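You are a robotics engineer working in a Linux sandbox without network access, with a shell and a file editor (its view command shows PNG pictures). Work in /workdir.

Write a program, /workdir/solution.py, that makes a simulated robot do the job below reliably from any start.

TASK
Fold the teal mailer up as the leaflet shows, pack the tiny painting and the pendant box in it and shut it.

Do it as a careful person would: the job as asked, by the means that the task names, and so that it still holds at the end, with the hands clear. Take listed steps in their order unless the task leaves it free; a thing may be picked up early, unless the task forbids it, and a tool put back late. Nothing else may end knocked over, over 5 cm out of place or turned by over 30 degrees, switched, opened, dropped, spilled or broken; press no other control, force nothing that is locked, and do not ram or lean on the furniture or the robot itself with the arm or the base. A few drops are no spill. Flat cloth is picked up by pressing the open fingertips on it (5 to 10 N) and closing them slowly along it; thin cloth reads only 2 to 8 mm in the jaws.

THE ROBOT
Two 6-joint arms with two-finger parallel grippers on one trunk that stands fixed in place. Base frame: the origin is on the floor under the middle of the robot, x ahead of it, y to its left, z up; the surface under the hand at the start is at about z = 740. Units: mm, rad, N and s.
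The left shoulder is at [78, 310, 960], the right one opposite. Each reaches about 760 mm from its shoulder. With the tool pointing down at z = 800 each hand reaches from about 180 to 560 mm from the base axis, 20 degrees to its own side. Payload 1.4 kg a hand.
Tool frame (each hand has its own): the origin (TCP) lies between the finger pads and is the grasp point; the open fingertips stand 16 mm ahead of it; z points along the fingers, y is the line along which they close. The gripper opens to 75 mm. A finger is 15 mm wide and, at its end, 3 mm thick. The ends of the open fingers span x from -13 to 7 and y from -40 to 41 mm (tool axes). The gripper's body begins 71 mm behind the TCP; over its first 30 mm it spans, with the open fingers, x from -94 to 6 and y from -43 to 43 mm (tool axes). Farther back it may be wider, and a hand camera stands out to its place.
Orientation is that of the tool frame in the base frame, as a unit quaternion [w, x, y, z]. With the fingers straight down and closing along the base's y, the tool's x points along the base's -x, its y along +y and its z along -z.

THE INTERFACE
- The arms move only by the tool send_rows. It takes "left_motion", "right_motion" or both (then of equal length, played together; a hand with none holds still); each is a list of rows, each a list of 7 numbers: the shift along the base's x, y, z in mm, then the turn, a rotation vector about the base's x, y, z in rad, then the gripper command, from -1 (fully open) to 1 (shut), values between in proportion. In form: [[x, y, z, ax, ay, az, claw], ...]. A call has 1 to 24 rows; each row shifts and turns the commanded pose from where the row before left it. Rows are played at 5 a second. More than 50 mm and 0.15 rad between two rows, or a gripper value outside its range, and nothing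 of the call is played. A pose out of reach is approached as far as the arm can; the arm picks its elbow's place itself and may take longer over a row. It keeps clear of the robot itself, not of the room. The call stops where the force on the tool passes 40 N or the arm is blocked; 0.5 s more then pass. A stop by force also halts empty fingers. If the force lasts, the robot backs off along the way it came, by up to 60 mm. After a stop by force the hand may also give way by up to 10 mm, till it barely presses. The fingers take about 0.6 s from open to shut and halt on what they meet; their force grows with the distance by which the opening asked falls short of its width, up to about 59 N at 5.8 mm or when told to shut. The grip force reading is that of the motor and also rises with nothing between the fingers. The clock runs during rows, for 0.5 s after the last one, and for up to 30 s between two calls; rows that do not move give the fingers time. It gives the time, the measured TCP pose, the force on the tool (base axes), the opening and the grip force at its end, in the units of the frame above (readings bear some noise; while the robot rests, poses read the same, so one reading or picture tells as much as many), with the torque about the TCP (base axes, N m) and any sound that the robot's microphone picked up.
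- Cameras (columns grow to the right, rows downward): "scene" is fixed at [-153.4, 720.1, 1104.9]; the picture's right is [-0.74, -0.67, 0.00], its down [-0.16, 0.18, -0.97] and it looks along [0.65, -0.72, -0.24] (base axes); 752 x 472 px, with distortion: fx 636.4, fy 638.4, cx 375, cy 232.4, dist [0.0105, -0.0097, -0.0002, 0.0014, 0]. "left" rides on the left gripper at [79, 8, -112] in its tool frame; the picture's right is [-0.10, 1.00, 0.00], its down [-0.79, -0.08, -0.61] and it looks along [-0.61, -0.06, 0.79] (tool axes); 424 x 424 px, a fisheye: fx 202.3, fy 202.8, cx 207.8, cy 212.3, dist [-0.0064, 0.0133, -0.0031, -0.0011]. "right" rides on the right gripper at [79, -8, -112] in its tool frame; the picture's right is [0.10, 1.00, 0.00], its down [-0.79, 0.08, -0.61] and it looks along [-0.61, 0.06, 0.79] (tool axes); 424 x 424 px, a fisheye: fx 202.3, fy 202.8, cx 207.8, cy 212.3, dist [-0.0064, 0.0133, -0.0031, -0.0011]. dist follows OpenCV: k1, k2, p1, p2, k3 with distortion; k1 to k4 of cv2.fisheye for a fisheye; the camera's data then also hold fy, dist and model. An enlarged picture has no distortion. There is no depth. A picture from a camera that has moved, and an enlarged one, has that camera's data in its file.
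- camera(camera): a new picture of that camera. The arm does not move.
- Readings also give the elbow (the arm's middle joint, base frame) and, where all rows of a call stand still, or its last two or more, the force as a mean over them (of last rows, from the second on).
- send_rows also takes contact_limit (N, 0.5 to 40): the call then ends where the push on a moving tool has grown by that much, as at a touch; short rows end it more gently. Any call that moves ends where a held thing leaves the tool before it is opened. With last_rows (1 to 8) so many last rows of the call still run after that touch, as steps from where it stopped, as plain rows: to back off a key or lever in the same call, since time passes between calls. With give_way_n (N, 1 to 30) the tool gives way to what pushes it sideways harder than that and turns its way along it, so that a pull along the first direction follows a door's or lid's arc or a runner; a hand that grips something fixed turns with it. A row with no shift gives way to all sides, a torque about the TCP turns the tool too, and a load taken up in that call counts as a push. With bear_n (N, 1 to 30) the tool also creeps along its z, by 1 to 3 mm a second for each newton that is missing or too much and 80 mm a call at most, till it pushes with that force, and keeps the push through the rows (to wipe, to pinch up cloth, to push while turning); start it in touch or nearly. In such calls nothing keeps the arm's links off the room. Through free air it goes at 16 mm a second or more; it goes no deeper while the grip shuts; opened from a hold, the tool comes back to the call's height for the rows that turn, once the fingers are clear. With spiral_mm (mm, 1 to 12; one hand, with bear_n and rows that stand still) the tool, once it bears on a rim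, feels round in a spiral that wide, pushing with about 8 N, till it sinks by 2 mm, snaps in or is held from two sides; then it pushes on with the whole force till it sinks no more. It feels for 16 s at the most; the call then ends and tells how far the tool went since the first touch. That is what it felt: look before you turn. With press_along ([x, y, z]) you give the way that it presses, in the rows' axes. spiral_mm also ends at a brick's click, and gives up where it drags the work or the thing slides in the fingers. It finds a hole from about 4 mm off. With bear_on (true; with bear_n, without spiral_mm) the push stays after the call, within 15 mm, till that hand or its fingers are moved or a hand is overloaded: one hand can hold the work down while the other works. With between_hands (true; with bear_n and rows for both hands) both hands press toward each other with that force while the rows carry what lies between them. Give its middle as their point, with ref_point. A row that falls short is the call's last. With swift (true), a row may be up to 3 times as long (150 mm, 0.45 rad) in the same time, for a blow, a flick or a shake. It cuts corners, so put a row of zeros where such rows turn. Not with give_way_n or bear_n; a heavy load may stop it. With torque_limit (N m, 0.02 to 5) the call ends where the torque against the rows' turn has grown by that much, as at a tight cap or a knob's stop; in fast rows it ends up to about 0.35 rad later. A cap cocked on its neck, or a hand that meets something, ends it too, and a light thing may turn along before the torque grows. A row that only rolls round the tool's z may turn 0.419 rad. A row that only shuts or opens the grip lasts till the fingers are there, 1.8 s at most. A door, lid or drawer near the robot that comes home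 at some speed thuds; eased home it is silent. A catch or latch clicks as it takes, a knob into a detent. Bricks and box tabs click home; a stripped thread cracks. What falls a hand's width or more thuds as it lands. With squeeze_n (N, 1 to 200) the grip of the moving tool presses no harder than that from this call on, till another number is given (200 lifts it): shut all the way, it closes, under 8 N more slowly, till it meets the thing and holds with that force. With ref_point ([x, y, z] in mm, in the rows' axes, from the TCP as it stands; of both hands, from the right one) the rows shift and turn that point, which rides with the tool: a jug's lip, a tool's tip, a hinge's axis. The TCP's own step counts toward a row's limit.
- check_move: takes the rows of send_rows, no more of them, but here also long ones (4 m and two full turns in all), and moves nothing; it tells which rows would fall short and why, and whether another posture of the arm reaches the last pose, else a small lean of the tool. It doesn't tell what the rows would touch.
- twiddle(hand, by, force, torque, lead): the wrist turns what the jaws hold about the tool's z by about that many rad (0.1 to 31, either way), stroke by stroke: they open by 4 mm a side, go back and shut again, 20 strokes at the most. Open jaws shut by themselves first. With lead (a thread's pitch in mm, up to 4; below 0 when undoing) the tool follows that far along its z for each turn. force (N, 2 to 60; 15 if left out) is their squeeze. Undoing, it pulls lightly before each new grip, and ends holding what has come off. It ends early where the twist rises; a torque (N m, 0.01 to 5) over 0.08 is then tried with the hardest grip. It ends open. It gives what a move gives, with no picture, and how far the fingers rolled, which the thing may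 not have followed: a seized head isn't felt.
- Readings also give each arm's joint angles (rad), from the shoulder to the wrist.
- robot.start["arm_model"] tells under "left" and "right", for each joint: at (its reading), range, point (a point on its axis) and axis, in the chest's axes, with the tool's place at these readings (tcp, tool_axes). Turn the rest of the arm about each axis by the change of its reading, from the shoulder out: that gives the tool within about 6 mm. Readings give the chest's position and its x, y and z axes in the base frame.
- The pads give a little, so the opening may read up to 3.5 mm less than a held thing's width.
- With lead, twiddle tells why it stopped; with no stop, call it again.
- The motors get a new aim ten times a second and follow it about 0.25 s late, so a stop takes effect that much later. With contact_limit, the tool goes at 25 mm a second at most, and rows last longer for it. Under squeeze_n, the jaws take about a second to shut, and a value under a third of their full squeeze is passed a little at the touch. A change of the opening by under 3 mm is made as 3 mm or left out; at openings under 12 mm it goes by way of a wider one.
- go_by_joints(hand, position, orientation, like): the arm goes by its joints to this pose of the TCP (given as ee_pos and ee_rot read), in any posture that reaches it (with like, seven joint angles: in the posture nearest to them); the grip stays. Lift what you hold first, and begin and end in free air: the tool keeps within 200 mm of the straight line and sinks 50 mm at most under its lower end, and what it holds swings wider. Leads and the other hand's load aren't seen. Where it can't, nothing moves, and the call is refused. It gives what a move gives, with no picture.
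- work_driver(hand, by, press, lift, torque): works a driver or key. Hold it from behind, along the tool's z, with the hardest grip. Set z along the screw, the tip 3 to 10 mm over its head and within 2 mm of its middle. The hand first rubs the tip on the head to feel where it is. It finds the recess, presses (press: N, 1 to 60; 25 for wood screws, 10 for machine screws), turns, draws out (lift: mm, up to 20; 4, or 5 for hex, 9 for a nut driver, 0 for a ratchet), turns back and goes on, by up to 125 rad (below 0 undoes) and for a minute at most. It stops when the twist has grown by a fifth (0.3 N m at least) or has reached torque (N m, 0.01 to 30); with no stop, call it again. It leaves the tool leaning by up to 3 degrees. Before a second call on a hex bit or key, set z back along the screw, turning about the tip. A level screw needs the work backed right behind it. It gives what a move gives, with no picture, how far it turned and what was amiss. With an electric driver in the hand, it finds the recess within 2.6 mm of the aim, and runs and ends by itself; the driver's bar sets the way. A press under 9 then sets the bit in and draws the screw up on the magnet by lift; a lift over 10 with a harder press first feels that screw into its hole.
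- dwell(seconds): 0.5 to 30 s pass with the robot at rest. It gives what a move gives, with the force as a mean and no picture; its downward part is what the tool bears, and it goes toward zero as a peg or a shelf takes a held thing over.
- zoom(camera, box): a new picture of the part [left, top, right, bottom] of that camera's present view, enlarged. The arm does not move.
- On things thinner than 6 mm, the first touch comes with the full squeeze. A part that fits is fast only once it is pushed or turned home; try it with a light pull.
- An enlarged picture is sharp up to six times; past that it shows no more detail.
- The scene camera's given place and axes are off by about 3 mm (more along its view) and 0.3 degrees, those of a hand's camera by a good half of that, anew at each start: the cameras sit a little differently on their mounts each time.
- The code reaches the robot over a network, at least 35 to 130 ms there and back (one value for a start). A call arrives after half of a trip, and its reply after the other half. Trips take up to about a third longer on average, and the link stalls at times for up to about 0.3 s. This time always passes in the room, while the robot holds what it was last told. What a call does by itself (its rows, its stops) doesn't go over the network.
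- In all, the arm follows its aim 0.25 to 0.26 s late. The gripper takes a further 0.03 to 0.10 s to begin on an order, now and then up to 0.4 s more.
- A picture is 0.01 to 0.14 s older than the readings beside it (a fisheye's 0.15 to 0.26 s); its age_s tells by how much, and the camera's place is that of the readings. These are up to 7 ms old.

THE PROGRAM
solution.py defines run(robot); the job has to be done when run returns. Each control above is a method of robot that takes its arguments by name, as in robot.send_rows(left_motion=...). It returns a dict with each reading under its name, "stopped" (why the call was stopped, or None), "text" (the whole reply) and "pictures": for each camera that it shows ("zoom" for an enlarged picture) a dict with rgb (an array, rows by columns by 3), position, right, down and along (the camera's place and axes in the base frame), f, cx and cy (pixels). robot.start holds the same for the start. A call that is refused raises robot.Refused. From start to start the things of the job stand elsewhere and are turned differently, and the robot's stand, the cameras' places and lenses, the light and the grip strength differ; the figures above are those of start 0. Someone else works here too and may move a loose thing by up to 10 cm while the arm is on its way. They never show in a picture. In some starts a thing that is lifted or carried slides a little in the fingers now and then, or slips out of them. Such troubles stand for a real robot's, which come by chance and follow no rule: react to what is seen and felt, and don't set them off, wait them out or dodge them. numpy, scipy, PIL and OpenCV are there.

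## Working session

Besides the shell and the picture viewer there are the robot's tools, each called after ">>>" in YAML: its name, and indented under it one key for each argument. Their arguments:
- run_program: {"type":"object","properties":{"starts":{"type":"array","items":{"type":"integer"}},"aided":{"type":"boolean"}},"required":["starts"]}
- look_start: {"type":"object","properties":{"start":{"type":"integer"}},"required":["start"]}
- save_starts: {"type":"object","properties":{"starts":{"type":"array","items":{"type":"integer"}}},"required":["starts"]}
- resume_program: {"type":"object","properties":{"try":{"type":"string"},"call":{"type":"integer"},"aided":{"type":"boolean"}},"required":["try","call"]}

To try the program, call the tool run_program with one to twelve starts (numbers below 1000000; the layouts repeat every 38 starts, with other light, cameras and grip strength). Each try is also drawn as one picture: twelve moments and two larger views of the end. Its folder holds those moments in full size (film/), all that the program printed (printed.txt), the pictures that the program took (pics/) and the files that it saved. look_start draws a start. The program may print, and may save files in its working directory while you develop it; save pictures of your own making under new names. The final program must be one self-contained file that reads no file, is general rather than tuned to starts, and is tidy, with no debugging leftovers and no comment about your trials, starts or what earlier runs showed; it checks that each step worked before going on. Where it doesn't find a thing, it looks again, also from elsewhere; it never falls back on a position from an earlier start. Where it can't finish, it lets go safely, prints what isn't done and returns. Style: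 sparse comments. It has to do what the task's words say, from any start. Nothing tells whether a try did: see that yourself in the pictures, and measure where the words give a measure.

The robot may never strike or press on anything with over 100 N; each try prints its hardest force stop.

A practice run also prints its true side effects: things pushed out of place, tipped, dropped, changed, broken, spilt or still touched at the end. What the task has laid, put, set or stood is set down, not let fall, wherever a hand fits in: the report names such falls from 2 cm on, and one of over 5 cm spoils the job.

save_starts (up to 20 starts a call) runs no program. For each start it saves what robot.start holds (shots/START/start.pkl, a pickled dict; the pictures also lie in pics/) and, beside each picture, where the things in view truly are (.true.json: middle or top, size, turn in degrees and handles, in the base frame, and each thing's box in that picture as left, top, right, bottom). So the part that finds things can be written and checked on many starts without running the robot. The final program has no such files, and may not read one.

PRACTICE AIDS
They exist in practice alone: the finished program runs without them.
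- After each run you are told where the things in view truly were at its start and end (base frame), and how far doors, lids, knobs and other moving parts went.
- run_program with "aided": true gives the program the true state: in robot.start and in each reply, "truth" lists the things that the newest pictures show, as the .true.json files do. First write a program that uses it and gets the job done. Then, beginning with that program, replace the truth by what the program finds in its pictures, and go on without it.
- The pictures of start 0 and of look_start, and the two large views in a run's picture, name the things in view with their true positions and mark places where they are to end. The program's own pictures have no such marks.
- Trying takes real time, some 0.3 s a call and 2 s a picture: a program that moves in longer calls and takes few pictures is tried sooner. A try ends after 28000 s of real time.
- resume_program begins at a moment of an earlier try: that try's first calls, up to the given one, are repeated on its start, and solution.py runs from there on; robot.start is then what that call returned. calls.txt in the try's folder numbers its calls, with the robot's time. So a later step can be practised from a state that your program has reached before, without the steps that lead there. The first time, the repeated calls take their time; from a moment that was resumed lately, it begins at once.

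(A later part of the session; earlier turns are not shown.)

```bash
cd /workdir && cat solution.py dev/motion.py dev/lab.py
```

```text
import sys; sys.path.insert(0,'/workdir/dev')
from steps import *; import harness
def main(robot):
    L=start5(robot); b=L.b
    drag(L,{'left':(-134.7,78),'right':(134.7,78)},np.array([385,20]),-145)
    drag(L,{'left':(0,-102.5),'right':(0,270.3)},np.array([395,70]),180,horn=180)
    back_wall(L,1); L.A={'back':81,'lid':12}|L.A
    front_wall(L,1); L.A={'front':81}|L.A
    turn(L,1,np.array([400,0])); upright(L,1); ears(L,-1)
run=harness.wrap(main)
import numpy as np, pickle, sys
from scipy.spatial.transform import Rotation as Rot
import kin
from kin import fk, ik, SIDE, DOWN
from cam import *
np.set_printoptions(precision=1,suppress=True,linewidth=170)
HANDS=('left','right')
def rv(v): return Rot.from_rotvec(np.asarray(v,float)).as_matrix()
def Rz(d): return kin.rz(np.radians(d))
def Ry(d): return kin.ry(np.radians(d))
def Rx(d): return kin.rx(np.radians(d))
def logR(R): return Rot.from_matrix(R).as_rotvec()
def q2R(q): return Rot.from_quat([q[1],q[2],q[3],q[0]]).as_matrix()
def unit(v): v=np.asarray(v,float); return v/np.linalg.norm(v)
LOG=None
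def log(*a):
    global LOG
    if LOG is None: LOG=open('log.txt','w')
    print(*a,file=LOG,flush=True)
def jac(h,q):
    p,R=fk(h,q); J=np.zeros((6,6))
    for i in range(6):
        d=np.zeros(6); d[i]=1e-5; p2,R2=fk(h,q+d); J[:3,i]=(p2-p)/1e-5; J[3:,i]=logR(R2@R.T)/1e-5
    return J
KP=np.array([80,80,80,10,10,10.])
def band(h,q):
    sh,el,w4,W,R4,p,R=kin.chain(h,q); reach=np.hypot(*(W-sh)[:2])
    return np.radians([0.45,np.clip(1.05+(reach-265)*0.0031,0.7,1.8),0.85,0.6,0.75,0.68])
class Arm:
    def __init__(s,h,r):
        s.h=h; s.off=np.zeros(6); s.q=kin.joints(r,h); s.sent=(np.array(r[h+'_ee_pos'],float),q2R(r[h+'_ee_rot']))
        s.way=np.zeros(6); s.bias=np.radians([0,-0.1,-0.3,0,0,0]); s.aim=s.q.copy(); s.width=r[h+'_gripper_width']; s.force=np.zeros(3); s.w=s.width
    def offset(s): return s.off+np.radians([-0.23,0,0,0,0,0])*s.way
    def pose(s): return fk(s.h,s.q+s.offset())
    def goal(s): return fk(s.h,s.aim+s.off)
    def command(s,aim,force):
        d=aim-s.aim; s.way=np.clip(s.way+d/np.radians(0.12),-1,1); s.aim=aim
        q=aim+s.bias+s.way*(band(s.h,aim)+np.radians([0.23,0,0,0,0,0]))
        if np.any(force): q=q+jac(s.h,aim)[:3].T@force/1000/KP
        return q
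    def row(s,q,width):
        p,R=fk(s.h,q); p0,R0=s.sent; s.sent=(p,R); s.qc=q
        return [*(p-p0),*logR(R@R0.T),np.clip(1-2*width/75,-1,1)]
class Bot:
    def __init__(s,robot):
        s.robot=robot; s.r=robot.start; s.arm={h:Arm(h,s.r) for h in HANDS}; s.calls=0; s.trace=[]
    def take(s,r):
        s.r=r; s.calls+=1
        for h,a in s.arm.items(): a.q=kin.joints(r,h); a.width=r[h+'_gripper_width']
    def send(s,rows,**kw):
        n=len(next(iter(rows.values()))); out={h:[] for h in rows}
        for i in range(n):
            k=int(max(max(np.linalg.norm(R[i][:3])/49,np.linalg.norm(R[i][3:6])/0.148) for R in rows.values()))+1
            for h,R in rows.items(): out[h]+=[[float(x/k) for x in R[i][:6]]+[float(R[i][6])]]*k
        n=len(next(iter(out.values())))
        for i in range(0,n,24):
            s.take(s.robot.send_rows(**{h+'_motion':R[i:i+24] for h,R in out.items()},**kw))
            if s.r['stopped']:
                log('STOP',s.r['stopped'])
                for h in rows:
                    a=s.arm[h]; a.sent=fk(h,a.q); a.aim=a.q.copy(); a.way[:]=0
                return False
        return True
    def play(s,paths,**kw):
        """paths: hand -> list of (p, R, width, force), one a row"""
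        n=max(len(P) for P in paths.values()); rows={}
        for h,P in paths.items():
            a=s.arm[h]; rows[h]=[]
            for p,R,w,F in list(P)+[P[-1]]*(n-len(P)):
                q,m=ik(h,p,R)
                if m<0.0: raise RuntimeError('out of reach %s %s %s %.2f'%(h,p,np.degrees(q),m))
                a.margin=min(getattr(a,'margin',9),m)
                a.force=np.asarray(F,float); a.w=w; rows[h].append(a.row(a.command(q-a.off,a.force),w))
        return s.send(rows,**kw)
    def line(s,h,p=None,R=None,w=None,F=None,step=25,turn=0.1,n=1,start=None):
        a=s.arm[h]; p0,R0,w0,F0=start or (*a.goal(),a.w,a.force)
        p=p0 if p is None else np.asarray(p,float); R=R0 if R is None else R; w=w0 if w is None else w; F=np.zeros(3) if F is None else np.asarray(F,float)
        r=logR(R@R0.T); n=int(max(n,np.ceil(np.linalg.norm(p-p0)/step),np.ceil(np.linalg.norm(r)/turn)))
        return [(p0+(p-p0)*t,rv(r*t)@R0,w0+(w-w0)*t,F0+(F-F0)*t) for t in np.arange(1,n+1)/n]
    def arcline(s,h,p,R,w=None,step=35,turn=0.13,n=1):
        a=s.arm[h]; q0=a.aim+a.off; q1,m=ik(h,p,R); w=a.w if w is None else w
        if m<0.01: raise RuntimeError('out of reach %s %s %s %.2f'%(h,p,np.degrees(q1),m))
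        P=[fk(h,q0+(q1-q0)*t) for t in np.linspace(0,1,9)]
        n=int(max(n,np.ceil(8*max(max(np.linalg.norm(x[0]-y[0])/step,np.linalg.norm(logR(x[1]@y[1].T))/turn) for x,y in zip(P,P[1:])))))
        return [(*fk(h,q0+(q1-q0)*t),w,np.zeros(3)) for t in np.arange(1,n+1)/n]
    def move(s,h,p=None,R=None,w=None,F=None,step=25,turn=0.1,n=1,**kw):
        return s.play({h:s.line(h,p,R,w,F,step,turn,n)},**kw)
    def settle(s,h,tol=1.0,tries=4):
        a=s.arm[h]
        for _ in range(tries):
            e=a.aim-a.q; J=jac(h,a.q); d=J@e
            if np.linalg.norm(d[:3])<tol and np.linalg.norm(d[3:])<0.015: break
            act=np.abs(e)*np.maximum(np.linalg.norm(J[:3],axis=0),80)>tol/2
            B=band(h,a.aim); q=a.qc.copy()
            same=np.sign(e)==np.sign(a.way)
            q=np.where(act,np.where(same,a.qc+0.8*e,a.aim+a.bias+np.sign(e)*B*0.9),a.qc); a.way=np.where(act,np.sign(e),a.way)
            s.send({h:[a.row(q,a.w)]})
    def show(s,h,tag='',frame=None):
        a=s.arm[h]; p,R=a.pose(); g,Rg=a.goal()
        log(s.calls,tag,h[0],'p',p if frame is None else frame(p,R),'err',p-g,'rot',np.degrees(logR(R@Rg.T)),'F',np.array(s.r[h+'_wrist_force']),'w',a.width)
    def pic(s,cam):
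        r=s.robot.camera(camera=cam); s.calls+=1; s.seen=r; return r['pictures'][cam]
    def zoom_at(s,P,size,cam='scene'):
        p=s.robot.start['pictures'][cam] if 'scene' in s.robot.start['pictures'] else s.pic('scene'); c=project(p,P); d=np.linalg.norm(P-p['position']); w=size/d*p['f']/2
        b=[c[0]-w,c[1]-w*.63,c[0]+w,c[1]+w*.63]; s.calls+=1
        s.seen=s.robot.zoom(camera=cam,box=[int(np.clip(x,0,m)) for x,m in zip(b,(752,472,752,472))]); return s.seen
def angles(r):
    return {t['name'][12:]:t['now'] for t in r.get('truth',[]) if 'now' in t}
def mailer(r):
    for t in r.get('truth',[]):
        if t['name']=='teal mailer': return t['centre'],t['yaw'],t['tilt']
def hand_zoom(b,h,P,half=36):
    s=SIDE[h]; Rc=np.array([[-0.10*s,0.995,0],[-0.79,-0.08*s,-0.61],[-0.61,-0.06*s,0.79]]).T
    p=dict(f=202.3,fy=202.8,cx=207.8,cy=212.3,model='fisheye',dist=[0,0,0,0])
    q=lens(p,(np.array(P,float)-[79,8*s,-112])@Rc); b.calls+=1
    b.seen=b.robot.zoom(camera=h,box=[int(q[0]-half),int(q[1]-half),int(q[0]+half),int(q[1]+half)]); return b.seen
from motion import *
import box
def pose(horn,az=0,tilt=0):
    a=np.radians(az); return rv(np.radians(tilt)*np.array([-np.sin(a),np.cos(a),0]))@Rz(horn)@DOWN
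def pol(a): a=np.radians(a); return np.array([np.cos(a),np.sin(a),0])
Z=np.array([0,0,1.])
class Lab:
    def __init__(s,robot):
        s.robot=robot; s.b=Bot(robot); s.A={}; s.snaps=[]; s.tip={h:np.array([0,0,16.]) for h in HANDS}
        c,yaw,_=mailer(robot.start); s.place(c,yaw)
    def place(s,c,yaw): s.c=np.array([c[0],c[1],740.]); s.yaw=yaw; s.B=Rz(yaw)
    def W(s,p): return s.c+s.B@np.asarray(p,float)
    def wp(s,h,p,R,w=0,F=(0,0,0),side=0):
        """side: which finger's inner tip is placed at p (tool y sign), 0 the middle"""
        s.tip[h]=np.array([0,side*w/2,16.]); R=s.B@R
        return s.W(p)-R@s.tip[h],R,w,s.B@np.asarray(F,float)
    def go(s,h,p,R,w=0,F=(0,0,0),side=0,tag='',**kw):
        ok=s.b.move(h,*s.wp(h,p,R,w,F,side),**kw); s.show(h,tag); return ok
    def swing(s,h,p,R,w=0,side=0):
        s.b.play({h:s.b.arcline(h,*s.wp(h,p,R,w,side=side)[:3])})
    def at(s,h):
        p,R=s.b.arm[h].pose(); return s.B.T@(p+R@s.tip[h]-s.c)
    def show(s,h,tag=''):
        a=s.b.arm[h]; p,R=a.pose(); g,Rg=a.goal()
        log(s.robot.n,tag,h[0],s.at(h),'err',s.B.T@(p+R@s.tip[h]-g-Rg@s.tip[h]),'F',s.B.T@np.array(s.b.r[h+'_wrist_force']),'w',a.width)
    def truth(s,r,tag='',follow=False):
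        A={box.TRUE[k]:v for k,v in angles(r).items()}; s.A.update(A); m=mailer(r)
        log(s.robot.n,'   ',tag,m and (m[0],m[1],m[2]),' '.join('%s=%.0f'%(k,v) for k,v in sorted(A.items()) if abs(v)>1.5))
        if follow and m: s.place(m[0],m[1])
        c,B=(np.array([*m[0][:2],740.]),Rz(m[1])) if m else (s.c,s.B)
        s.snaps.append(('%d %s'%(s.robot.n,tag),dict(s.A),{h:(B.T@(a.pose()[0]-c),B.T@a.pose()[1],a.width) for h,a in s.b.arm.items()})); pickle.dump(s.snaps,open('snaps.pkl','wb'))
        return A
    def look(s,tag='',p=(0,30,40),size=480,follow=False):
        return s.truth(s.b.zoom_at(s.W(p),size),tag,follow)
    def peek(s,h,tag='',follow=False):
        s.b.pic(h); return s.truth(s.b.seen,tag,follow)
def start5(robot):
    L=Lab(robot); b=L.b
    b.arm['right'].off=np.radians([0.53,-0.13,0.38,-0.44,1.56,-2.19]); b.arm['left'].off=np.radians([0.02,0.46,-0.53,1.17,1.21,-1.81])
    return L
```

```bash
cd /workdir && cat dev/steps.py dev/box.py dev/harness.py dev/kin.py
```

```text
from lab import *
OTHER={'left':'right','right':'left'}
HAND={1:'right',-1:'left'}
def mir(s): return (lambda u,v,z=0: np.array([s*u,v,z],float)),(lambda horn,az=0,tilt=0: pose(horn,az,tilt) if s>0 else pose(180-horn,180-az,tilt))
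def hold(L,h,p,R,w=0,F=9,z=110):
    L.swing(h,(p[0],p[1],z),R,w); L.go(h,(p[0],p[1],18),R,w,n=5); L.go(h,(p[0],p[1],5),R,w,F=(0,0,-F),n=4,tag='hold')
def unhold(L,h,z=110):
    p=L.at(h); R=L.B.T@L.b.arm[h].goal()[1]; L.go(h,(p[0],p[1],z),R,L.b.arm[h].w)
def flick(L,h,R,F=6):
    b=L.b; o=OTHER[h]; n=V; e=270.3*V; side=np.sign(R[:,1]@n); w=75; R=rv(np.radians(5)*np.cross(Z,n))@R
    L.swing(h,e+9*n+40*Z,R,w,side=side); L.go(h,e+9*n+12*Z,R,w,side=side,n=3)
    L.go(h,e+8*n,R,w,-.7*Z,side,n=3); L.go(h,e,R,w,-2*n-.5*Z,side,n=3)
    F0=b.arm[o].force
    b.play({h:b.line(h,*L.wp(h,e,R,w,-.7*F*n-.5*Z,side),n=3),o:b.line(o,F=F0+L.B@n*F*.35,n=3)}); L.show(h,'edge'); L.show(o)
    P=[]
    for z in [.3,.6,1,1.5,2,3,4.5,7,10,14,19,25,*range(32,113,8)]:
        v=np.interp(z,[0,12,32,52,72,83,93,102,112],[270.3,269.8,267.3,262.5,255.8,251.8,245.8,239,230]); t=np.radians(z*.18); d=n*np.cos(t)+Z*np.sin(t)
        P.append(L.wp(h,(0,v,z),R,w,-F*min(1,.7+z/60)*d,side))
    b.play({h:P}); L.show(h,'flick'); L.look('held',(0,150,50))
    p=L.at(h); b.play({h:b.line(h,*L.wp(h,p+8*n+8*Z,R,w,side=side),n=3),o:b.line(o,F=F0,n=3)})
    L.go(h,e+20*n+p[2]*Z,R,w,side=side,n=3); L.look('free',(0,150,50),follow=True)
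def both(L,goals,**kw):
    b=L.b; P={h:b.line(h,*L.wp(h,*g),**kw) for h,g in goals.items()}; n=max(map(len,P.values())); kw['n']=n
    b.play({h:b.line(h,*L.wp(h,*g),**kw) for h,g in goals.items()})
def lean_for(h,tips,R,want=0.2):
    for t in range(0,60,4):
        d=np.mean(tips,0)-[60,300*SIDE[h],0]; Q=pose(0,np.degrees(np.arctan2(-d[1],-d[0])),t)@pose(0).T
        if all(ik(h,p-Q@r@[0,0,16],Q@r)[1]>want for p,r in zip(tips,R)): break
    return Q
def drag(L,spots,c,yaw,F=2,sq=3,horn=90):
    b=L.b; c0,y0=L.c[:2].copy(),L.yaw; yaw=y0+(yaw-y0+180)%360-180; n=int(max(np.linalg.norm(c-c0)/10,abs(yaw-y0)/3))+1
    S={h:np.array([*spots[h],0.]) for h in HANDS}; N={h:unit(S[h]-S[OTHER[h]]) for h in HANDS}
    T=[(np.array([*(c0+(c-c0)*t),740]),Rz(y0+(yaw-y0)*t)) for t in np.arange(n+1)/n]
    Q={h:lean_for(h,[o+B@(S[h]+10*N[h])+z*Z for o,B in T for z in(0,70)],[B@pose(horn) for o,B in T for z in(0,70)]) for h in HANDS}
    def wp(h,i,out,z,F=np.zeros(3)):
        o,B=T[i]; R=Q[h]@B@pose(horn); return o+B@(S[h]+out*N[h])+z*Z-R@[0,0,16],R,0,F
    def go(i,out,z,f,sq,n):
        G={h:wp(h,i,out,z,-f*Z-sq*T[i][1]@N[h]) for h in HANDS}; n=max(len(b.line(h,*G[h],n=n)) for h in HANDS); b.play({h:b.line(h,*G[h],n=n) for h in HANDS})
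    b.play({h:b.arcline(h,*wp(h,0,16,60)[:3]) for h in HANDS}); go(0,16,12,0,0,3); go(0,15,0,F/2,0,3); go(0,3,0,F,sq,4)
    b.play({h:[wp(h,i,3,0,-F*Z-sq*T[i][1]@N[h]+F*unit(wp(h,i,3,0)[0]-wp(h,i-1,3,0)[0])) for i in range(1,n+1)] for h in HANDS})
    L.place(c,yaw); L.show('left','dragged'); L.show('right','dragged')
    go(n,16,5,0,0,2); go(n,16,60,0,0,2)
    L.peek('left','dragged',True)
V=np.array([0,1.,0]); U=np.array([1.,0,0])
def path(L,h,pts,R,w=0,side=0,step=12,tag=''):
    b=L.b; P=[]; st=None
    for i,p in enumerate(pts):
        P+=b.line(h,*L.wp(h,p,R[i] if isinstance(R,list) else R,w[i] if isinstance(w,list) else w,side=side),step=step,start=st); st=P[-1]
    ok=b.play({h:P}); L.show(h,tag); return ok
def about(n,r,a,off,u=0,hinge=54):
    """point at radius r on a wall bent by a (outward direction n), off outside it"""
    d=n*np.cos(np.radians(a))+Z*np.sin(np.radians(a)); m=n*np.sin(np.radians(a))-Z*np.cos(np.radians(a))
    return hinge*n+1.5*Z+r*d+off*m+u*U
def back_wall(L,s):
    """s=+1: lid to the robot's right (yaw 180)"""
    h,o=HAND[s],HAND[-s]; b=L.b; X,O=mir(s)
    hold(L,o,X(0,-20),O(180,-85,55),F=10,z=60)
    flick(L,h,O(180))
    R=O(180,90,55); R2=O(180,90,68)
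    L.go(h,X(0,295,25),R,0); L.go(h,X(0,290,7),R,0,n=3); L.go(h,X(0,255,7),R,0,n=3)
    path(L,h,[X(0,245,35),X(0,225,80),X(0,195,118),X(0,165,105)],[R,R2,R2,R2],step=20); L.look('lid up',(0,100,50))
    path(L,h,[X(0,128,42),about(V,74,24,4)],R2,step=20); L.look('in',(0,100,50))
    A=np.arange(28,147,6); Rs=[O(180,90,np.interp(a,[30,140],[68,15])) for a in A]
    P=[about(V,np.interp(a,[28,60],[74,52]),a,4) for a in A]
    path(L,h,P[:6],Rs[:6],step=20); L.look('58'); path(L,h,P[6:12],Rs[6:12],step=20); L.look('94')
    path(L,h,P[12:],Rs[12:],tag='over'); L.look('over')
    L.go(h,about(V,52,146,4),Rs[-1],0,F=(0,-3,-4),n=4); L.look('pressed'); b.take(L.robot.dwell(seconds=15))
    path(L,h,P[:3:-3]+[X(0,140,35),X(0,230,50)],Rs[:3:-3]+[R,R],step=25); L.look('back done',(0,60,80),follow=True)
def turned(c,axis,deg,p,R):
    Q=rv(np.radians(deg)*np.asarray(axis,float)); return c+Q@(p-c),Q@R
def front_wall(L,s):
    h,o=HAND[s],HAND[-s]; b=L.b; X,O=mir(s)
    unhold(L,o,60); Ro=O(180,-90,55); L.go(o,X(-30,-150,40),Ro,0)
    p=box.spot(L.A,'tuck',0,270.3-28); R=O(180,0,35)
    L.go(h,X(40,200,240),O(180,40,40),60); L.go(h,p+X(40,0,60),R,60); L.go(h,p,R,60,n=4); L.go(h,p,R,0,n=3,squeeze_n=25,tag='pinch')
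    G=[turned(54*V,U,-a,p,R) for a in np.arange(0,25,3)]
    path(L,h,[g[0] for g in G],[g[1] for g in G],tag='tilt'); L.look('tilted')
    L.go(o,X(-30,-135,6),Ro,0,n=3); L.go(o,X(-30,-101,3),Ro,0,n=4)
    path(L,h,[g[0] for g in G[:2:-1]],[g[1] for g in G[:2:-1]]); p,R=G[3]
    L.go(h,p,R,60,n=3); L.go(h,p+X(40,0,60),R,60); L.go(h,X(190,40,240),O(180,0,35),0); L.look('let go')
    L.go(h,X(170,10,130),O(180,-5,35),0)
    hold(L,h,X(5,12),O(180,-5,35),z=70,F=16); L.look('held')
    A=np.arange(8,143,4); N=lambda a:about(-V,47,a,0)-about(-V,47,a,1); F0=b.arm[h].force; g=b.arm[h].goal()
    P=[about(-V,47,a,4,-25*s) for a in A]; F=[N(a)*np.interp(a,[8,25,125,140],[1.5,3,2.5,5]) for a in A]
    for sl in(slice(0,14),slice(14,24),slice(24,None)):
        b.play({o:[L.wp(o,p,Ro,0,f) for p,f in zip(P[sl],F[sl])],h:[(*g,0,F0-L.B@V*f[1]*.5) for f in F[sl]]}); L.show(o,'over'); L.show(h); L.look('over')
    b.take(L.robot.dwell(seconds=15))
    b.play({o:[L.wp(o,p,Ro,0) for p in P[:10:-4]+[X(-25,-110,60)]],h:[(*g,0,F0)]}); L.go(o,X(0,-230,120),O(180,-90,30),0); unhold(L,h,100); L.look('front done',follow=True)
def grip_front(L,h,u,R):
    p=box.spot(L.A,'front',u,-54-32); t=-R[:,2]
    L.go(h,p+60*t,R,40); L.go(h,p,R,40,n=4); L.go(h,p,R,0,n=3,squeeze_n=45,tag='grip'); return p
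def turn(L,s,c):
    h=HAND[s]; b=L.b; X,O=mir(s); R=O(180,0,40); p=grip_front(L,h,35*s,R)
    c0,y0=L.c[:2].copy(),L.yaw; dy=(-90-y0+180)%360-180; P=[]
    for t in np.arange(1,25)/24: L.place(c0+(c-c0)*t,y0+dy*t); P.append(L.wp(h,p+3*Z,R))
    b.play({h:P}); L.look('turned',follow=True)
def upright(L,s):
    """hand s grips the front wall and holds it upright"""
    X,O=mir(s); L.go(HAND[s],X(35,-54,33),O(180,0,40),0,F=(0,0,-5),n=3,tag='upright')
def ears(L,s):
    h=HAND[s]; b=L.b; X,O=mir(s)
    for sv,az in((1,(5,-40)),(-1,(-45,-15))):
        A=np.arange(-15,150,8); hinge=X(85,sv*(54 if sv<0 else 56),20); Rs=[O(z+90,z,55) for z in np.interp(A,[0,135],az)]
        P=[hinge+34*X(np.cos(a),-sv*np.sin(a))+6*X(np.sin(a),sv*np.cos(a)) for a in np.radians(A)]
        L.go(h,P[0]+X(70,0,45),Rs[0],0); L.go(h,P[0],Rs[0],0,n=3)
        path(L,h,P[:10],Rs[:10]); L.look('ear half'); path(L,h,P[10:],Rs[10:],tag='ear'); L.look('ear'); b.take(L.robot.dwell(seconds=10))
        path(L,h,P[:8:-3]+[P[8]+X(60,0,30)],Rs[:8:-3]+[Rs[8]]); L.look('ear done',follow=True)
import numpy as np
from scipy.spatial.transform import Rotation as Rot
def arc(c,r,a0,a1,n): return [(c[0]+r*np.cos(a),c[1]+r*np.sin(a)) for a in np.radians(np.linspace(a0,a1,n))]
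def sym(P): return P+[(-u,v) for u,v in P[::-1]]
# name: parent, point on the hinge, outward direction, outline
PANELS={'base':(None,(0,0),(0,0),sym([(88.3,-54),(88.3,54)])),
 'front':('base',(0,-54),(0,-1),sym([(85,-113),(85,-54)])),
 'back':('base',(0,54),(0,1),sym([(85,54),(85,113)])),
 'lid':('back',(0,113),(0,1),sym([(77.5,113),(77.5,217.5)])),
 'tuck':('lid',(0,217.5),(0,1),sym([(72.5,217.5)]+arc((50.5,248.3),22,0,90,4)))}
for s,n in((1,'R'),(-1,'L')):
    m=lambda P:[(s*u,v) for u,v in P]
    ear=[(85,57.3),(131.7,57.3),(134.7,60.5),(134.7,95.2),(110,109.3),(85,111)]
    PANELS['fear'+n]=('front',(s*85,0),(s,0),m([(u,-v) for u,v in ear]))
    PANELS['bear'+n]=('back',(s*85,0),(s,0),m(ear))
    PANELS['outer'+n]=('base',(s*88.3,0),(s,0),m([(88.3,-55),(147.3,-55),(147.3,55),(88.3,55)]))
    PANELS['top'+n]=('outer'+n,(s*147.3,0),(s,0),m([(147.3,-51.5),(154,-51.5),(154,51.5),(147.3,51.5)]))
    PANELS['inner'+n]=('top'+n,(s*154,0),(s,0),m([(154,-51.5),(211,-48),(211,48),(154,51.5)]))
    PANELS['wing'+n]=('lid',(s*77,0),(s,0),m([(77,114.5),(96.7,124.3),(108.3,135),(118.3,147.7),(126,160.7),(126,193.3),(77,210.7)]))
TRUE={'front wall':'front','back wall':'back','lid':'lid','tuck flap':'tuck'}
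for w,n in(('right','R'),('left','L')):
    TRUE.update({w+' front ear':'fear'+n,w+' back ear':'bear'+n,w+' outer wall':'outer'+n,w+' wall top':'top'+n,w+' inner wall':'inner'+n,w+' lid wing':'wing'+n})
def frames(A):
    T={}
    for n,(par,pt,d,_) in PANELS.items():
        if par is None: T[n]=(np.eye(3),np.zeros(3)); continue
        R=Rot.from_rotvec(np.radians(A.get(n,0))*np.array([d[1],-d[0],0.])).as_matrix(); o=np.array([*pt,1.5]); R0,t0=T[par]
        T[n]=(R0@R,R0@(o-R@o)+t0)
    return T
def spot(A,name,u,v,z=1.5):
    R,t=frames(A)[name]; return R@[u,v,z]+t
"""record every call; on resume replay the recorded ones so that the program's state is rebuilt"""
import pickle, json, os, traceback, numpy as np
def read(folder):
    out=[]
    with open(os.path.join(folder,'rec.pkl'),'rb') as f:
        while True:
            try: out.append(pickle.load(f))
            except Exception: return out
class End(BaseException): pass
class Rec:
    def __init__(s,robot,old=None,upto=0,path='rec.pkl'):
        s._r=robot; s._old=old; s._upto=upto; s.n=0; s._f=open(path,'wb') if path else None
        s.start=old[0][2] if old else robot.start; s.Refused=getattr(robot,'Refused',RuntimeError); s._warned=False
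        s.last=s.start; s._dump(('start',{},s.start))
    def _dump(s,e):
        if s._f: pickle.dump(e,s._f); s._f.flush()
    def __getattr__(s,name):
        def call(**kw):
            s.n+=1
            if s.n<=s._upto:
                nm,k0,r=s._old[s.n]
                if nm!=name: raise RuntimeError('replay differs at %d: %s vs %s'%(s.n,nm,name))
                same=set(k0)==set(kw) and all(np.shape(k0[k])==np.shape(kw[k]) and (k0[k]==kw[k] if isinstance(kw[k],str) else np.allclose(k0[k],kw[k],atol=0.05)) for k in kw)
                if not same and not s._warned: s._warned=True; print('replay args differ from call',s.n)
            elif s._r is None: raise End()
            else: r=getattr(s._r,name)(**kw)
            s._dump((name,kw,r)); s.last=r; return r
        return call
def wrap(run):
    def go(robot):
        old,upto=None,0
        if robot.start['time']>0.01:
            c=json.load(open('/workdir/dev/resume.json')); old=read('/workdir/runs/'+c['try']); upto=c['call']
        try: run(Rec(robot,old,upto))
        except SystemExit: pass
        except Exception: print(' | '.join(l.strip()[-90:] for l in traceback.format_exc().splitlines() if l.strip().startswith('File') or not l.startswith(' '))[-700:])
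    return go
def offline(run,name,upto=None):
    old=read('/workdir/runs/'+name)
    try: run(Rec(None,old,upto or len(old)-1,None))
    except End: pass
import numpy as np
LIM=np.array([[-2.583,3.019],[-1.536,2.059],[0.035,3.054],[-1.536,1.536],[0.035,3.107],[-2.059,2.059]])
SIDE={'left':1.,'right':-1.}
def rx(a): c,s=np.cos(a),np.sin(a); return np.array([[1,0,0],[0,c,-s],[0,s,c]])
def ry(a): c,s=np.cos(a),np.sin(a); return np.array([[c,0,s],[0,1,0],[-s,0,c]])
def rz(a): c,s=np.cos(a),np.sin(a); return np.array([[c,-s,0],[s,c,0],[0,0,1]])
DOWN=np.diag([-1.,1,-1])
def chain(h,q):
    s=SIDE[h]; R=rz(-s*q[0]); sh=np.array([60,300*s,960.])+R@[20,0,0]
    R=R@ry(q[1]); el=sh+R@[0,0,264]
    R=R@ry(q[2]-np.pi/2); w4=el+R@[245,0,60]
    R4=R@ry(q[3]-np.pi/2); W=w4+R4@[0,0,-74]
    R=R4@rx(s*(q[4]-np.pi/2))@rz(s*q[5])@DOWN
    return sh,el,w4,W,R4,W+R@[44,0,166.3],R
def fk(h,q): return chain(h,q)[-2:]
def ik(h,p,R):
    """joint angles and the smallest margin to a limit (rad; negative: out of reach)"""
    s=SIDE[h]; W=np.asarray(p,float)-R@[44,0,166.3]-[60,300*s,960]
    a=np.arctan2(W[1],W[0]); M=rz(-a)@R@DOWN; z=M[:,2]
    roll=-np.arcsin(np.clip(z[1],-1,1)); pitch=np.arctan2(z[0],z[2])
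    N=(ry(pitch)@rx(roll)).T@M; spin=np.arctan2(N[1,0],N[0,0])
    x=np.hypot(W[0],W[1])-20+74*np.sin(pitch); zz=W[2]+74*np.cos(pitch)
    L1,L2=264.,np.hypot(245,60); d=np.hypot(x,zz); c=(d*d-L1*L1-L2*L2)/(2*L1*L2)
    e=np.arccos(np.clip(c,-1,1)); q2=np.arctan2(x,zz)-np.arctan2(L2*np.sin(e),L1+L2*np.cos(e))
    q3=e+np.arctan2(60,245); q=np.array([-s*a,q2,q3,pitch+np.pi-q2-q3,np.pi/2+s*roll,s*spin])
    m=min(np.min(q-LIM[:,0]),np.min(LIM[:,1]-q),(L1+L2-d)/100)
    return q,m
def joints(r,h): return np.delete(np.array(r[h+'_joint angles'],float),2)
```

```bash
cd /workdir && cat dev/cam.py dev/model.py dev/track.py dev/draw.py dev/rb.py; cat last.sh res.sh snap.py mont.py dry.py; ls runs | tail -5; ls runs/037_start5; cat runs/037_start5/log.txt | tail -40
```

```text
import numpy as np, cv2, json
from PIL import Image
def load(path):
    p=json.load(open(path.replace('.png','.json')))
    p={k:(np.array(v) if isinstance(v,list) else v) for k,v in p.items()}
    p['rgb']=np.array(Image.open(path).convert('RGB')); return p
def camR(p):
    R=np.stack([p['right'],p['down'],p['along']],1).astype(float)
    u,_,vt=np.linalg.svd(R); return u@vt
def lens(p,X):
    """camera-frame points -> pixels"""
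    X=np.asarray(X,float); x,y,z=X[...,0],X[...,1],X[...,2]
    fx=p['f']; fy=p.get('fy',fx); m=p.get('model')
    if m=='fisheye':
        r=np.hypot(x,y)+1e-12; t=np.arctan2(r,z); k=p['dist']; t2=t*t
        s=t*(1+t2*(k[0]+t2*(k[1]+t2*(k[2]+t2*k[3]))))/r
        a,b=x*s,y*s
    else:
        z=np.maximum(z,1e-6); a,b=x/z,y/z
        if m=='radial':
            k1,k2,p1,p2,k3=p['dist']; r2=np.minimum(a*a+b*b,2.0); s=1+r2*(k1+r2*(k2+r2*k3))
            a,b=a*s+2*p1*a*b+p2*(r2+2*a*a), b*s+p1*(r2+2*b*b)+2*p2*a*b
    return np.stack([fx*a+p['cx'],fy*b+p['cy']],-1)
def project(p,P):
    return lens(p,(np.asarray(P,float)-p['position'])@camR(p))
def rectify(p,c,yaw,ur,vr,res,z=743.):
    u=np.arange(ur[0],ur[1],res); v=np.arange(vr[1],vr[0],-res); U,V=np.meshgrid(u,v)
    a=np.radians(yaw); P=np.stack([c[0]+U*np.cos(a)-V*np.sin(a),c[1]+U*np.sin(a)+V*np.cos(a),np.full_like(U,z)],-1)
    q=project(p,P).astype(np.float32)
    return cv2.remap(p['rgb'],q[...,0],q[...,1],cv2.INTER_CUBIC)
import numpy as np
def arc(c,r,a0,a1,n): return [(c[0]+r*np.cos(a),c[1]+r*np.sin(a)) for a in np.radians(np.linspace(a0,a1,n))]
HALF_OUTLINE=(arc((0,-113),10.5,90,0,5)+[(85.5,-113),(85.5,-111),(110,-109.3),(134.7,-95.2),(134.7,-60.5),(131.7,-57.3)],
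  [(134.7,-55),(148,-55),(148,-51.5),(211,-48),(211,48),(148,51.5),(148,55),(134.7,55)],
  [(131.7,57.3),(134.7,60.5),(134.7,95.2),(110,109.3),(90,110.7)],
  [(86,117.8),(96.7,124.3),(108.3,135),(118.3,147.7),(126,160.7),(126,193.3),(77.5,210.7),(77.5,217.5),(72.5,217.5)]+arc((50.5,248.3),22,0,90,7)+[(0,270.3)])
def outline(step=4.):
    P,N=[],[]
    for poly in HALF_OUTLINE:
        poly=np.array(poly,float)
        for a,b in zip(poly[:-1],poly[1:]):
            L=np.linalg.norm(b-a); t=(b-a)/L
            if L<6 and np.abs(t).max()>0.995: continue
            n=max(1,int(L/step))
            for k in (np.arange(n)+.5)/n:
                p=a+k*(b-a)
                if p[0]>210 and 16<abs(p[1])<41: continue
                for s in(1,-1): P.append([s*p[0],p[1],1.5]); N.append([s*t[1],-t[0],0])
    return np.array(P),np.array(N)
import numpy as np, cv2
from scipy.ndimage import map_coordinates
from scipy.optimize import least_squares
from scipy.spatial.transform import Rotation as Rot
from cam import *; import model, kin
def rv(v): return Rot.from_rotvec(np.asarray(v,float)).as_matrix()
def tealness(rgb):
    f=rgb.astype(np.float32); s=0.65*f[...,1]+0.35*f[...,2]-0.85*f[...,0]
    return np.maximum(s,0)
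def hand_mask(p,h,width):
    """pixels hidden by the gripper"""
    s=kin.SIDE[h]; m=np.zeros(p['rgb'].shape[:2],np.uint8)
    Rc=np.array([[-0.10*s,0.995,0],[-0.79,-0.08*s,-0.61],[-0.61,-0.06*s,0.79]]).T; c=np.array([79,8*s,-112.])
    w=width/2
    parts=[[(x,sy*(w+y),z) for x,y,z in [(9,-2,18),(9,6,18),(-9,-2,18),(-9,6,18),(10,-2,-70),(10,30,-70),(10,30,-50),(-95,-2,-60),(-95,30,-60)]] for sy in(1,-1)]
    parts.append([(x,y,z) for x in(12,-100) for y in(-w-32,w+32,-52,52) for z in(-62,-100)])
    parts.append([(x,y,z) for x in(-10,-80) for y in(-36,36) for z in(-90,-200)])
    for P in parts:
        P=np.array(P,float); P=np.concatenate([P]+[(P[:,None]*t+P[None]*(1-t)).reshape(-1,3) for t in(.25,.5)])
        cv2.fillConvexPoly(m,cv2.convexHull(lens(p,(P-c)@Rc).astype(np.int32)),1)
    yy,xx=np.indices(m.shape); m[np.hypot(xx-p['cx'],yy-p['cy'])>216]=1
    return m
def find_edges(S,mask,q,n,rad):
    t=np.arange(-rad-3,rad+3.01,0.5); X=q[:,None]+t[None,:,None]*n[:,None]
    v=map_coordinates(S,[X[...,1],X[...,0]],order=1,cval=0)
    bad=map_coordinates(mask,[X[...,1],X[...,0]],order=0,cval=1)>0
    inn=(v[:,0:-12]+v[:,1:-11]+v[:,2:-10])/3; out=(v[:,10:-2]+v[:,11:-1]+v[:,12:])/3
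    tt=t[6:-6]; ok=(inn>12)&(out<0.3*inn)&~bad[:,:-12]&~bad[:,12:]&~bad[:,6:-6]
    sc=np.where(ok,(v[:,4:-8]-v[:,8:-4])/(inn+5)*(1-0.3*np.abs(tt)/rad),0)
    k=sc.argmax(1); i=np.arange(len(q)); good=sc[i,k]>0.3
    seg=v[i[:,None],k[:,None]+np.arange(13)]; a=inn[i,k][:,None]; b=out[i,k][:,None]
    fr=np.clip((seg[:,2:11]-b)/(a-b+1e-6),0,1.15).sum(1)*0.5
    return tt[k]-2.25+fr,good
def fit_cam(p,mask,P,N,R0,c0,radii=(25,16,10,6,4,3)):
    S=cv2.GaussianBlur(tealness(p['rgb']),(0,0),0.6); R,c=R0,c0
    for rad in radii:
        q=lens(p,(P-c)@R); tg=lens(p,(P+np.cross([0,0,1],N)-c)@R)-q; n=np.stack([tg[:,1],-tg[:,0]],1); n/=np.linalg.norm(n,axis=1)[:,None]
        n*=np.sign(((lens(p,(P+N-c)@R)-q)*n).sum(1))[:,None]
        d,g=find_edges(S,mask,q,n,rad)
        if g.sum()<20: return None
        tq=(q+d[:,None]*n)[g]; nn=n[g]; PP=P[g]
        f=lambda x: np.r_[((lens(p,(PP-c0-x[3:])@(rv(x[:3])@R0))-tq)*nn).sum(1),x[:3]/0.1*rad/3,x[3:]/20*rad/3]
        sol=least_squares(f,np.r_[Rot.from_matrix(R@R0.T).as_rotvec(),c-c0],loss='cauchy',f_scale=max(0.5,rad/5),x_scale=[.01]*3+[2]*3)
        R=rv(sol.x[:3])@R0; c=c0+sol.x[3:]
    res=sol.fun[:-6]
    return R,c,(PP,tq,nn,res)
"""debug renderer and clearance check: panels from hinge angles, grippers from poses (box frame)"""
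import numpy as np, cv2, box
from scipy.spatial import ConvexHull
def hand_parts(w):
    P=[]
    for s in(1,-1):
        P.append([(x,s*(w/2+y),z) for x,y,z in[(6,0,16),(6,3,16),(-6,0,16),(-6,3,16),(6,0,-8),(6,7,-8),(-30,0,-8),(-30,7,-8),(6,0,-60),(6,24,-60),(-94,0,-58),(-94,20,-58)]])
    P.append([(x,y,z) for x in(6,-94) for y in(-43,43) for z in(-71,-88)])
    P.append([(-44+30*np.cos(a),30*np.sin(a),z) for a in np.arange(8)*np.pi/4 for z in(-88,-200)])
    P.append([(79+x,y,-112+z) for x in(-14,14) for y in(-20,20) for z in(-14,14)])
    P.append([(x,y,-112+z) for x in(-14,70) for y in(-5,5) for z in(-5,5)])
    return [np.array(p,float) for p in P]
def solids(A,hands):
    out=[]; T=box.frames(A)
    for n,(_,_,_,poly) in box.PANELS.items():
        R,t=T[n]; out.append((n,np.array([(u,v,z) for u,v in poly for z in(0,3)])@R.T+t))
    for h,(p,R,w) in hands.items():
        out+=[(h+str(i),P@R.T+p) for i,P in enumerate(hand_parts(w))]
    return out
def view(S,az,el,centre=(0,20,60),scale=1.3,size=(520,400)):
    a,e=np.radians([az,el]); f=-np.array([np.cos(a)*np.cos(e),np.sin(a)*np.cos(e),np.sin(e)]); r=np.array([-np.sin(a),np.cos(a),0]); d=np.cross(f,r)
    M=np.stack([r,d,f]); im=np.full((size[1],size[0],3),235,np.uint8); zb=np.full(im.shape[:2],1e9); ids=np.zeros(im.shape[:2],int); yy,xx=np.indices(zb.shape)
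    for k,(n,P) in enumerate(S):
        Q=(P-centre)@M.T*scale+[size[0]/2,size[1]/2,0]; H=ConvexHull(Q)
        col=np.array((90,90,220) if n[:5]=='right' else (220,120,70) if n[:4]=='left' else (150,200,60) if 'ear' in n else (170,170,30))
        for tri,eq in zip(H.simplices,H.equations):
            if eq[2]>-1e-3: continue
            m=np.zeros(zb.shape,np.uint8); cv2.fillConvexPoly(m,np.round(Q[tri,:2]).astype(np.int32),1); z=np.clip(-(eq[0]*xx+eq[1]*yy+eq[3])/eq[2],Q[tri,2].min(),Q[tri,2].max())
            m=(m>0)&(z<zb); zb[m]=z[m]; im[m]=col*(0.55+0.45*abs(eq[:3]@[.3,.5,.81])); ids[m]=k+1
    im[1:][ids[1:]!=ids[:-1]]=0; im[:,1:][ids[:,1:]!=ids[:,:-1]]=0
    return im
def sheet(frames,out,views=((-60,30),(0,0),(-90,0)),**kw):
    rows=[]
    for tag,A,hands in frames:
        S=solids(A,hands); row=np.hstack([view(S,*v,**kw) for v in views]); cv2.putText(row,str(tag),(4,16),0,.5,(0,0,0)); rows.append(row)
    cv2.imwrite(out,np.vstack(rows))
import numpy as np, pickle
from scipy.spatial.transform import Rotation as Rot
from cam import *
np.set_printoptions(precision=1,suppress=True,linewidth=170)
DOWN=np.array([[-1.,0,0],[0,1,0],[0,0,-1]])
def rv(v): return Rot.from_rotvec(np.asarray(v,float)).as_matrix()
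def Rz(d): return rv([0,0,np.radians(d)])
def Ry(d): return rv([0,np.radians(d),0])
def Rx(d): return rv([np.radians(d),0,0])
def logR(R): return Rot.from_matrix(R).as_rotvec()
def q2R(q): return Rot.from_quat([q[1],q[2],q[3],q[0]]).as_matrix()
class Bot:
    def __init__(s,robot):
        s.robot=robot; s.r=robot.start; s.log=[]
        s.cmd={h:s.pose(h) for h in('left','right')}
        s.grip={h:1-2*min(s.r[h+'_gripper_width'],75)/75 for h in('left','right')}
    def pose(s,h): return np.array(s.r[h+'_ee_pos'],float),q2R(s.r[h+'_ee_rot'])
    def rows(s,h,p,R,g,n):
        p0,R0=s.cmd[h]
        return [[*((p-p0)/n),*(logR(R@R0.T)/n),g] for _ in range(n)]
    def move(s,h,p=None,R=None,g=None,step=40,turn=0.14,n=1,**kw):
        p0,R0=s.cmd[h]; p=p0 if p is None else np.array(p,float); R=R0 if R is None else R
        g=s.grip[h] if g is None else g
        n=int(max(n,np.ceil(np.linalg.norm(p-p0)/step),np.ceil(np.linalg.norm(logR(R@R0.T))/turn)))
        rows=s.rows(h,p,R,g,n)
        for i in range(0,n,24):
            s.r=s.robot.send_rows(**{h+'_motion':[[float(x) for x in r] for r in rows[i:i+24]]},**kw)
            if s.r['stopped']: print('STOP',s.r['stopped']); break
        s.cmd[h]=(p,R); s.grip[h]=g
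        return s.r
    def show(s,h,tag=''):
        p,R=s.pose(h); print(tag,h,'p',p,'err',p-s.cmd[h][0],'rot',np.degrees(logR(R@s.cmd[h][1].T)),'F',np.array(s.r[h+'_wrist_force']),'w',s.r[h+'_gripper_width'])
    def zoom_at(s,P,size,cam='scene'):
        p=s.robot.start['pictures'][cam]; c=project(p,P); d=np.linalg.norm(P-p['position']); w=size/d*p['f']/2
        b=[c[0]-w,c[1]-w*.63,c[0]+w,c[1]+w*.63]
        return s.robot.zoom(camera=cam,box=[int(np.clip(x,0,m)) for x,m in zip(b,(752,472,752,472))])
def angles(r):
    return {t['name'][12:]:t['now'] for t in r.get('truth',[]) if 'now' in t}
def mailer(r):
    for t in r.get('truth',[]):
        if t['name']=='teal mailer': return t['centre'],t['yaw'],t['tilt']
#!/bin/bash
# last.sh [first call]: log of the newest run, without plain moves
d=$(ls -dt /workdir/runs/* | head -1); echo $d; cat $d/printed.txt | tail -12
awk -v n=${1:-0} '$1>=n || $1 !~ /^[0-9]+$/' $d/log.txt | grep -v '^[0-9]*  [lr] \[' | cut -c1-170
#!/bin/bash
echo "{\"try\":\"$1\",\"call\":$2}" > /workdir/dev/resume.json
import sys,pickle; sys.path.insert(0,'/workdir/dev'); import draw
S=pickle.load(open(f'runs/{sys.argv[1]}/snaps.pkl','rb')); want=sys.argv[2:]
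draw.sheet([s for s in S if s[0].split()[0] in want],'v/a.png',size=(480,330),scale=1.25)
import sys
from PIL import Image,ImageDraw
def mont(files,out,cols=2,scale=1.0):
    ims=[Image.open(f).convert('RGB') for f in files]
    ims=[i.resize((int(i.width*scale),int(i.height*scale)),Image.LANCZOS) for i in ims]
    w=max(i.width for i in ims);h=max(i.height for i in ims)
    W=Image.new('RGB',(w*cols,h*((len(ims)+cols-1)//cols)))
    for k,(i,f) in enumerate(zip(ims,files)):
        d=ImageDraw.Draw(i); d.rectangle((0,0,170,13),fill='black'); d.text((2,1),'/'.join(f.split('/')[-3::2]),fill='yellow')
        W.paste(i,(w*(k%cols),h*(k//cols)))
    W.save(out)
if __name__=='__main__':
    mont(sys.argv[4:],sys.argv[1],int(sys.argv[2]),float(sys.argv[3]))
"""run solution.main on an ideal robot: reach check only"""
import sys,os,pickle,numpy as np; sys.path.insert(0,'/workdir/dev'); sys.path.insert(0,'/workdir')
import json, kin, motion; from motion import rv,q2R; from tab import truth
class Dry:
    Refused=RuntimeError
    def __init__(s,n):
        s.start=pickle.load(open(f'/workdir/shots/{n}/start.pkl','rb')); s.start['truth']=list(truth(n).values()); s.r=dict(s.start,truth=[]); s.n=0; s.t=0
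        s.p={h:(np.array(s.r[h+'_ee_pos']),q2R(s.r[h+'_ee_rot'])) for h in kin.SIDE}
    def send_rows(s,**kw):
        s.n+=1; s.r=dict(s.r)
        for h in kin.SIDE:
            for row in kw.get(h+'_motion',[]):
                p,R=s.p[h]; s.p[h]=(p+row[:3],rv(row[3:6])@R); s.r[h+'_gripper_width']=(1-row[6])*37.5
            s.r[h+'_joint angles']=np.insert(kin.ik(h,*s.p[h])[0],2,0)
        s.t+=.5+.2*max(len(kw.get(h+'_motion',[])) for h in kin.SIDE); return s.r
    def camera(s,**kw): s.n+=1; return s.r
    zoom=dwell=camera
if __name__=='__main__':
    d=Dry(int(sys.argv[1])); os.makedirs('/tmp/dry',exist_ok=True); import solution; os.chdir('/tmp/dry'); solution.main(d); print('ok',d.n,'calls',d.t,'s')
033_start5
034_start5
035_start5
036_start5
037_start5
calls.txt
film
film.png
log.txt
pics
printed.txt
rec.pkl
snaps.pkl
solution.py
60  r [ 36.3  79.5 255.4] err [-3.7 -4.6  8.9] F [-0.5  1.6 -1.2] w 60.5
61  r [192.   38.2 240.1] err [ 2.  -1.8  0.1] F [ 0.4  2.  -1. ] w 0.0
62     let go ([399.0, 70.0, 749.0], -179.0, 8) back=79 lid=11
63  r [171.1  16.3 126.4] err [ 1.1  6.3 -3.6] F [ 0.6 -0.9  0.8] w 0.0
65  r [ 3.5 17.8 15.1] err [-1.5  5.8 -2.9] F [-0.4 -0.1  0.5] w 0.0
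66 hold r [ 6.  16.6  5.1] err [1.  4.6 0.1] F [ 2.1  0.1 22. ] w 0.0
67     held ([399.0, 70.0, 742.0], -179.0, 0) back=79 front=18 lid=11
68 over l [-28.1 -84.6  31.2] err [-3.1 -3.6 -9.1] F [-4.5 -3.4 -5.2] w 0.0
68  r [ 5.9 16.1  5.2] err [0.9 4.1 0.2] F [ 2.   3.2 21.3] w 0.0
69     over ([399.0, 70.0, 742.0], -179.0, 0) back=79 front=50 lid=11
70 over l [-25.7 -55.2  43.2] err [-0.7 -5.4 -5.3] F [-2.7 -3.8 -0.2] w 0.0
70  r [ 4.9 16.5  5.4] err [-0.1  4.5  0.4] F [ 1.6  0.7 20.3] w 0.0
71     over ([399.0, 70.0, 741.0], -179.0, 0) back=79 front=95 lid=11
72 over l [-24.7 -24.9  32.1] err [ 0.3 -4.3 -2.7] F [-0.3 -4.9  5.4] w 0.0
72  r [ 5.6 15.9  5.7] err [0.6 3.9 0.7] F [ 1.7  0.8 20.2] w 0.0
73     over ([399.0, 70.0, 741.0], -179.0, 0) back=79 fearL=-2 fearR=-2 front=136 lid=11
76  l [  -4.8 -228.2  124.1] err [-4.8  1.8  4.1] F [ 0.5  0.5 -1.3] w 0.0
77  r [ -0.6   7.6 114.6] err [ -5.7 -10.3  14.6] F [-1.3 -0.7 -0.2] w 0.0
78     front done ([395.0, 67.0, 741.0], -178.0, 0) back=78 front=82 lid=11
79  r [ 69.5 -51.8  80. ] err [-4.1  6.5  0.8] F [1.  3.  0.2] w 39.8
80  r [ 25.8 -46.5  33.4] err [-9.2 11.9  0.1] F [2.1 2.9 0.5] w 39.8
81 grip r [ 22.5 -49.8  35.7] err [-12.5   8.6   2.5] F [2.5 2.7 0.3] w 2.2
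83     turned ([413.0, -24.0, 748.0], -91.0, 6) back=76 front=82 lid=11
84 upright r [ 44.8 -49.7  30.1] err [ 9.8  4.3 -2.9] F [ 0.5 -1.   2.2] w 2.2
85  l [-185.7   69.3   60.3] err [ 0.6 -1.3 -4.7] F [ 1.2 -4.3  0.8] w 0.0
86  l [-115.5   66.4   18.2] err [ 0.8 -4.2 -1.8] F [-0.2  1.   1.1] w 0.0
87  l [-108.7   25.    19.2] err [-0.2 -5.8 -0.8] F [-0.4  2.5 -1.7] w 0.0
88     ear half ([418.0, -49.0, 742.0], -91.0, 1) back=76 front=91
89 ear l [-60.6  32.   18.7] err [-0.   0.5 -1.3] F [-0.5 -1.1  2.1] w 0.0
90     ear ([418.0, -49.0, 742.0], -91.0, 1) back=76 front=91 lid=11
92  l [-172.9   38.8   51.2] err [-1.1  4.5  1.2] F [ 0.9 -2.7  1.3] w 0.0
93     ear done ([418.0, -49.0, 742.0], -91.0, 0) back=76 front=91
94  l [-183.5  -78.7   61. ] err [  2.8 -10.2  -4. ] F [-0.4  1.4 -0.7] w 0.0
95  l [-112.4  -68.7   20.9] err [ 3.9 -0.1  0.9] F [-1.2 -1.1  1. ] w 0.0
96  l [-110.   -24.3   21.3] err [-1.4  4.5  1.3] F [-0.6 -2.2  1.7] w 0.0
97     ear half ([418.0, -50.0, 742.0], -91.0, 0) back=76 fearL=55 front=91
98 ear l [-62.1 -23.1  20.9] err [-1.5  6.5  0.9] F [-0.   1.8 -0.4] w 0.0
99     ear ([418.0, -50.0, 742.0], -91.0, 0) back=76 fearL=138 front=91
101  l [-173.8  -28.2   51.3] err [-2.   4.   1.3] F [ 1.2  0.5 -1.8] w 0.0
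102     ear done ([419.0, -50.0, 742.0], -91.0, 0) back=76 fearL=83 front=91
```

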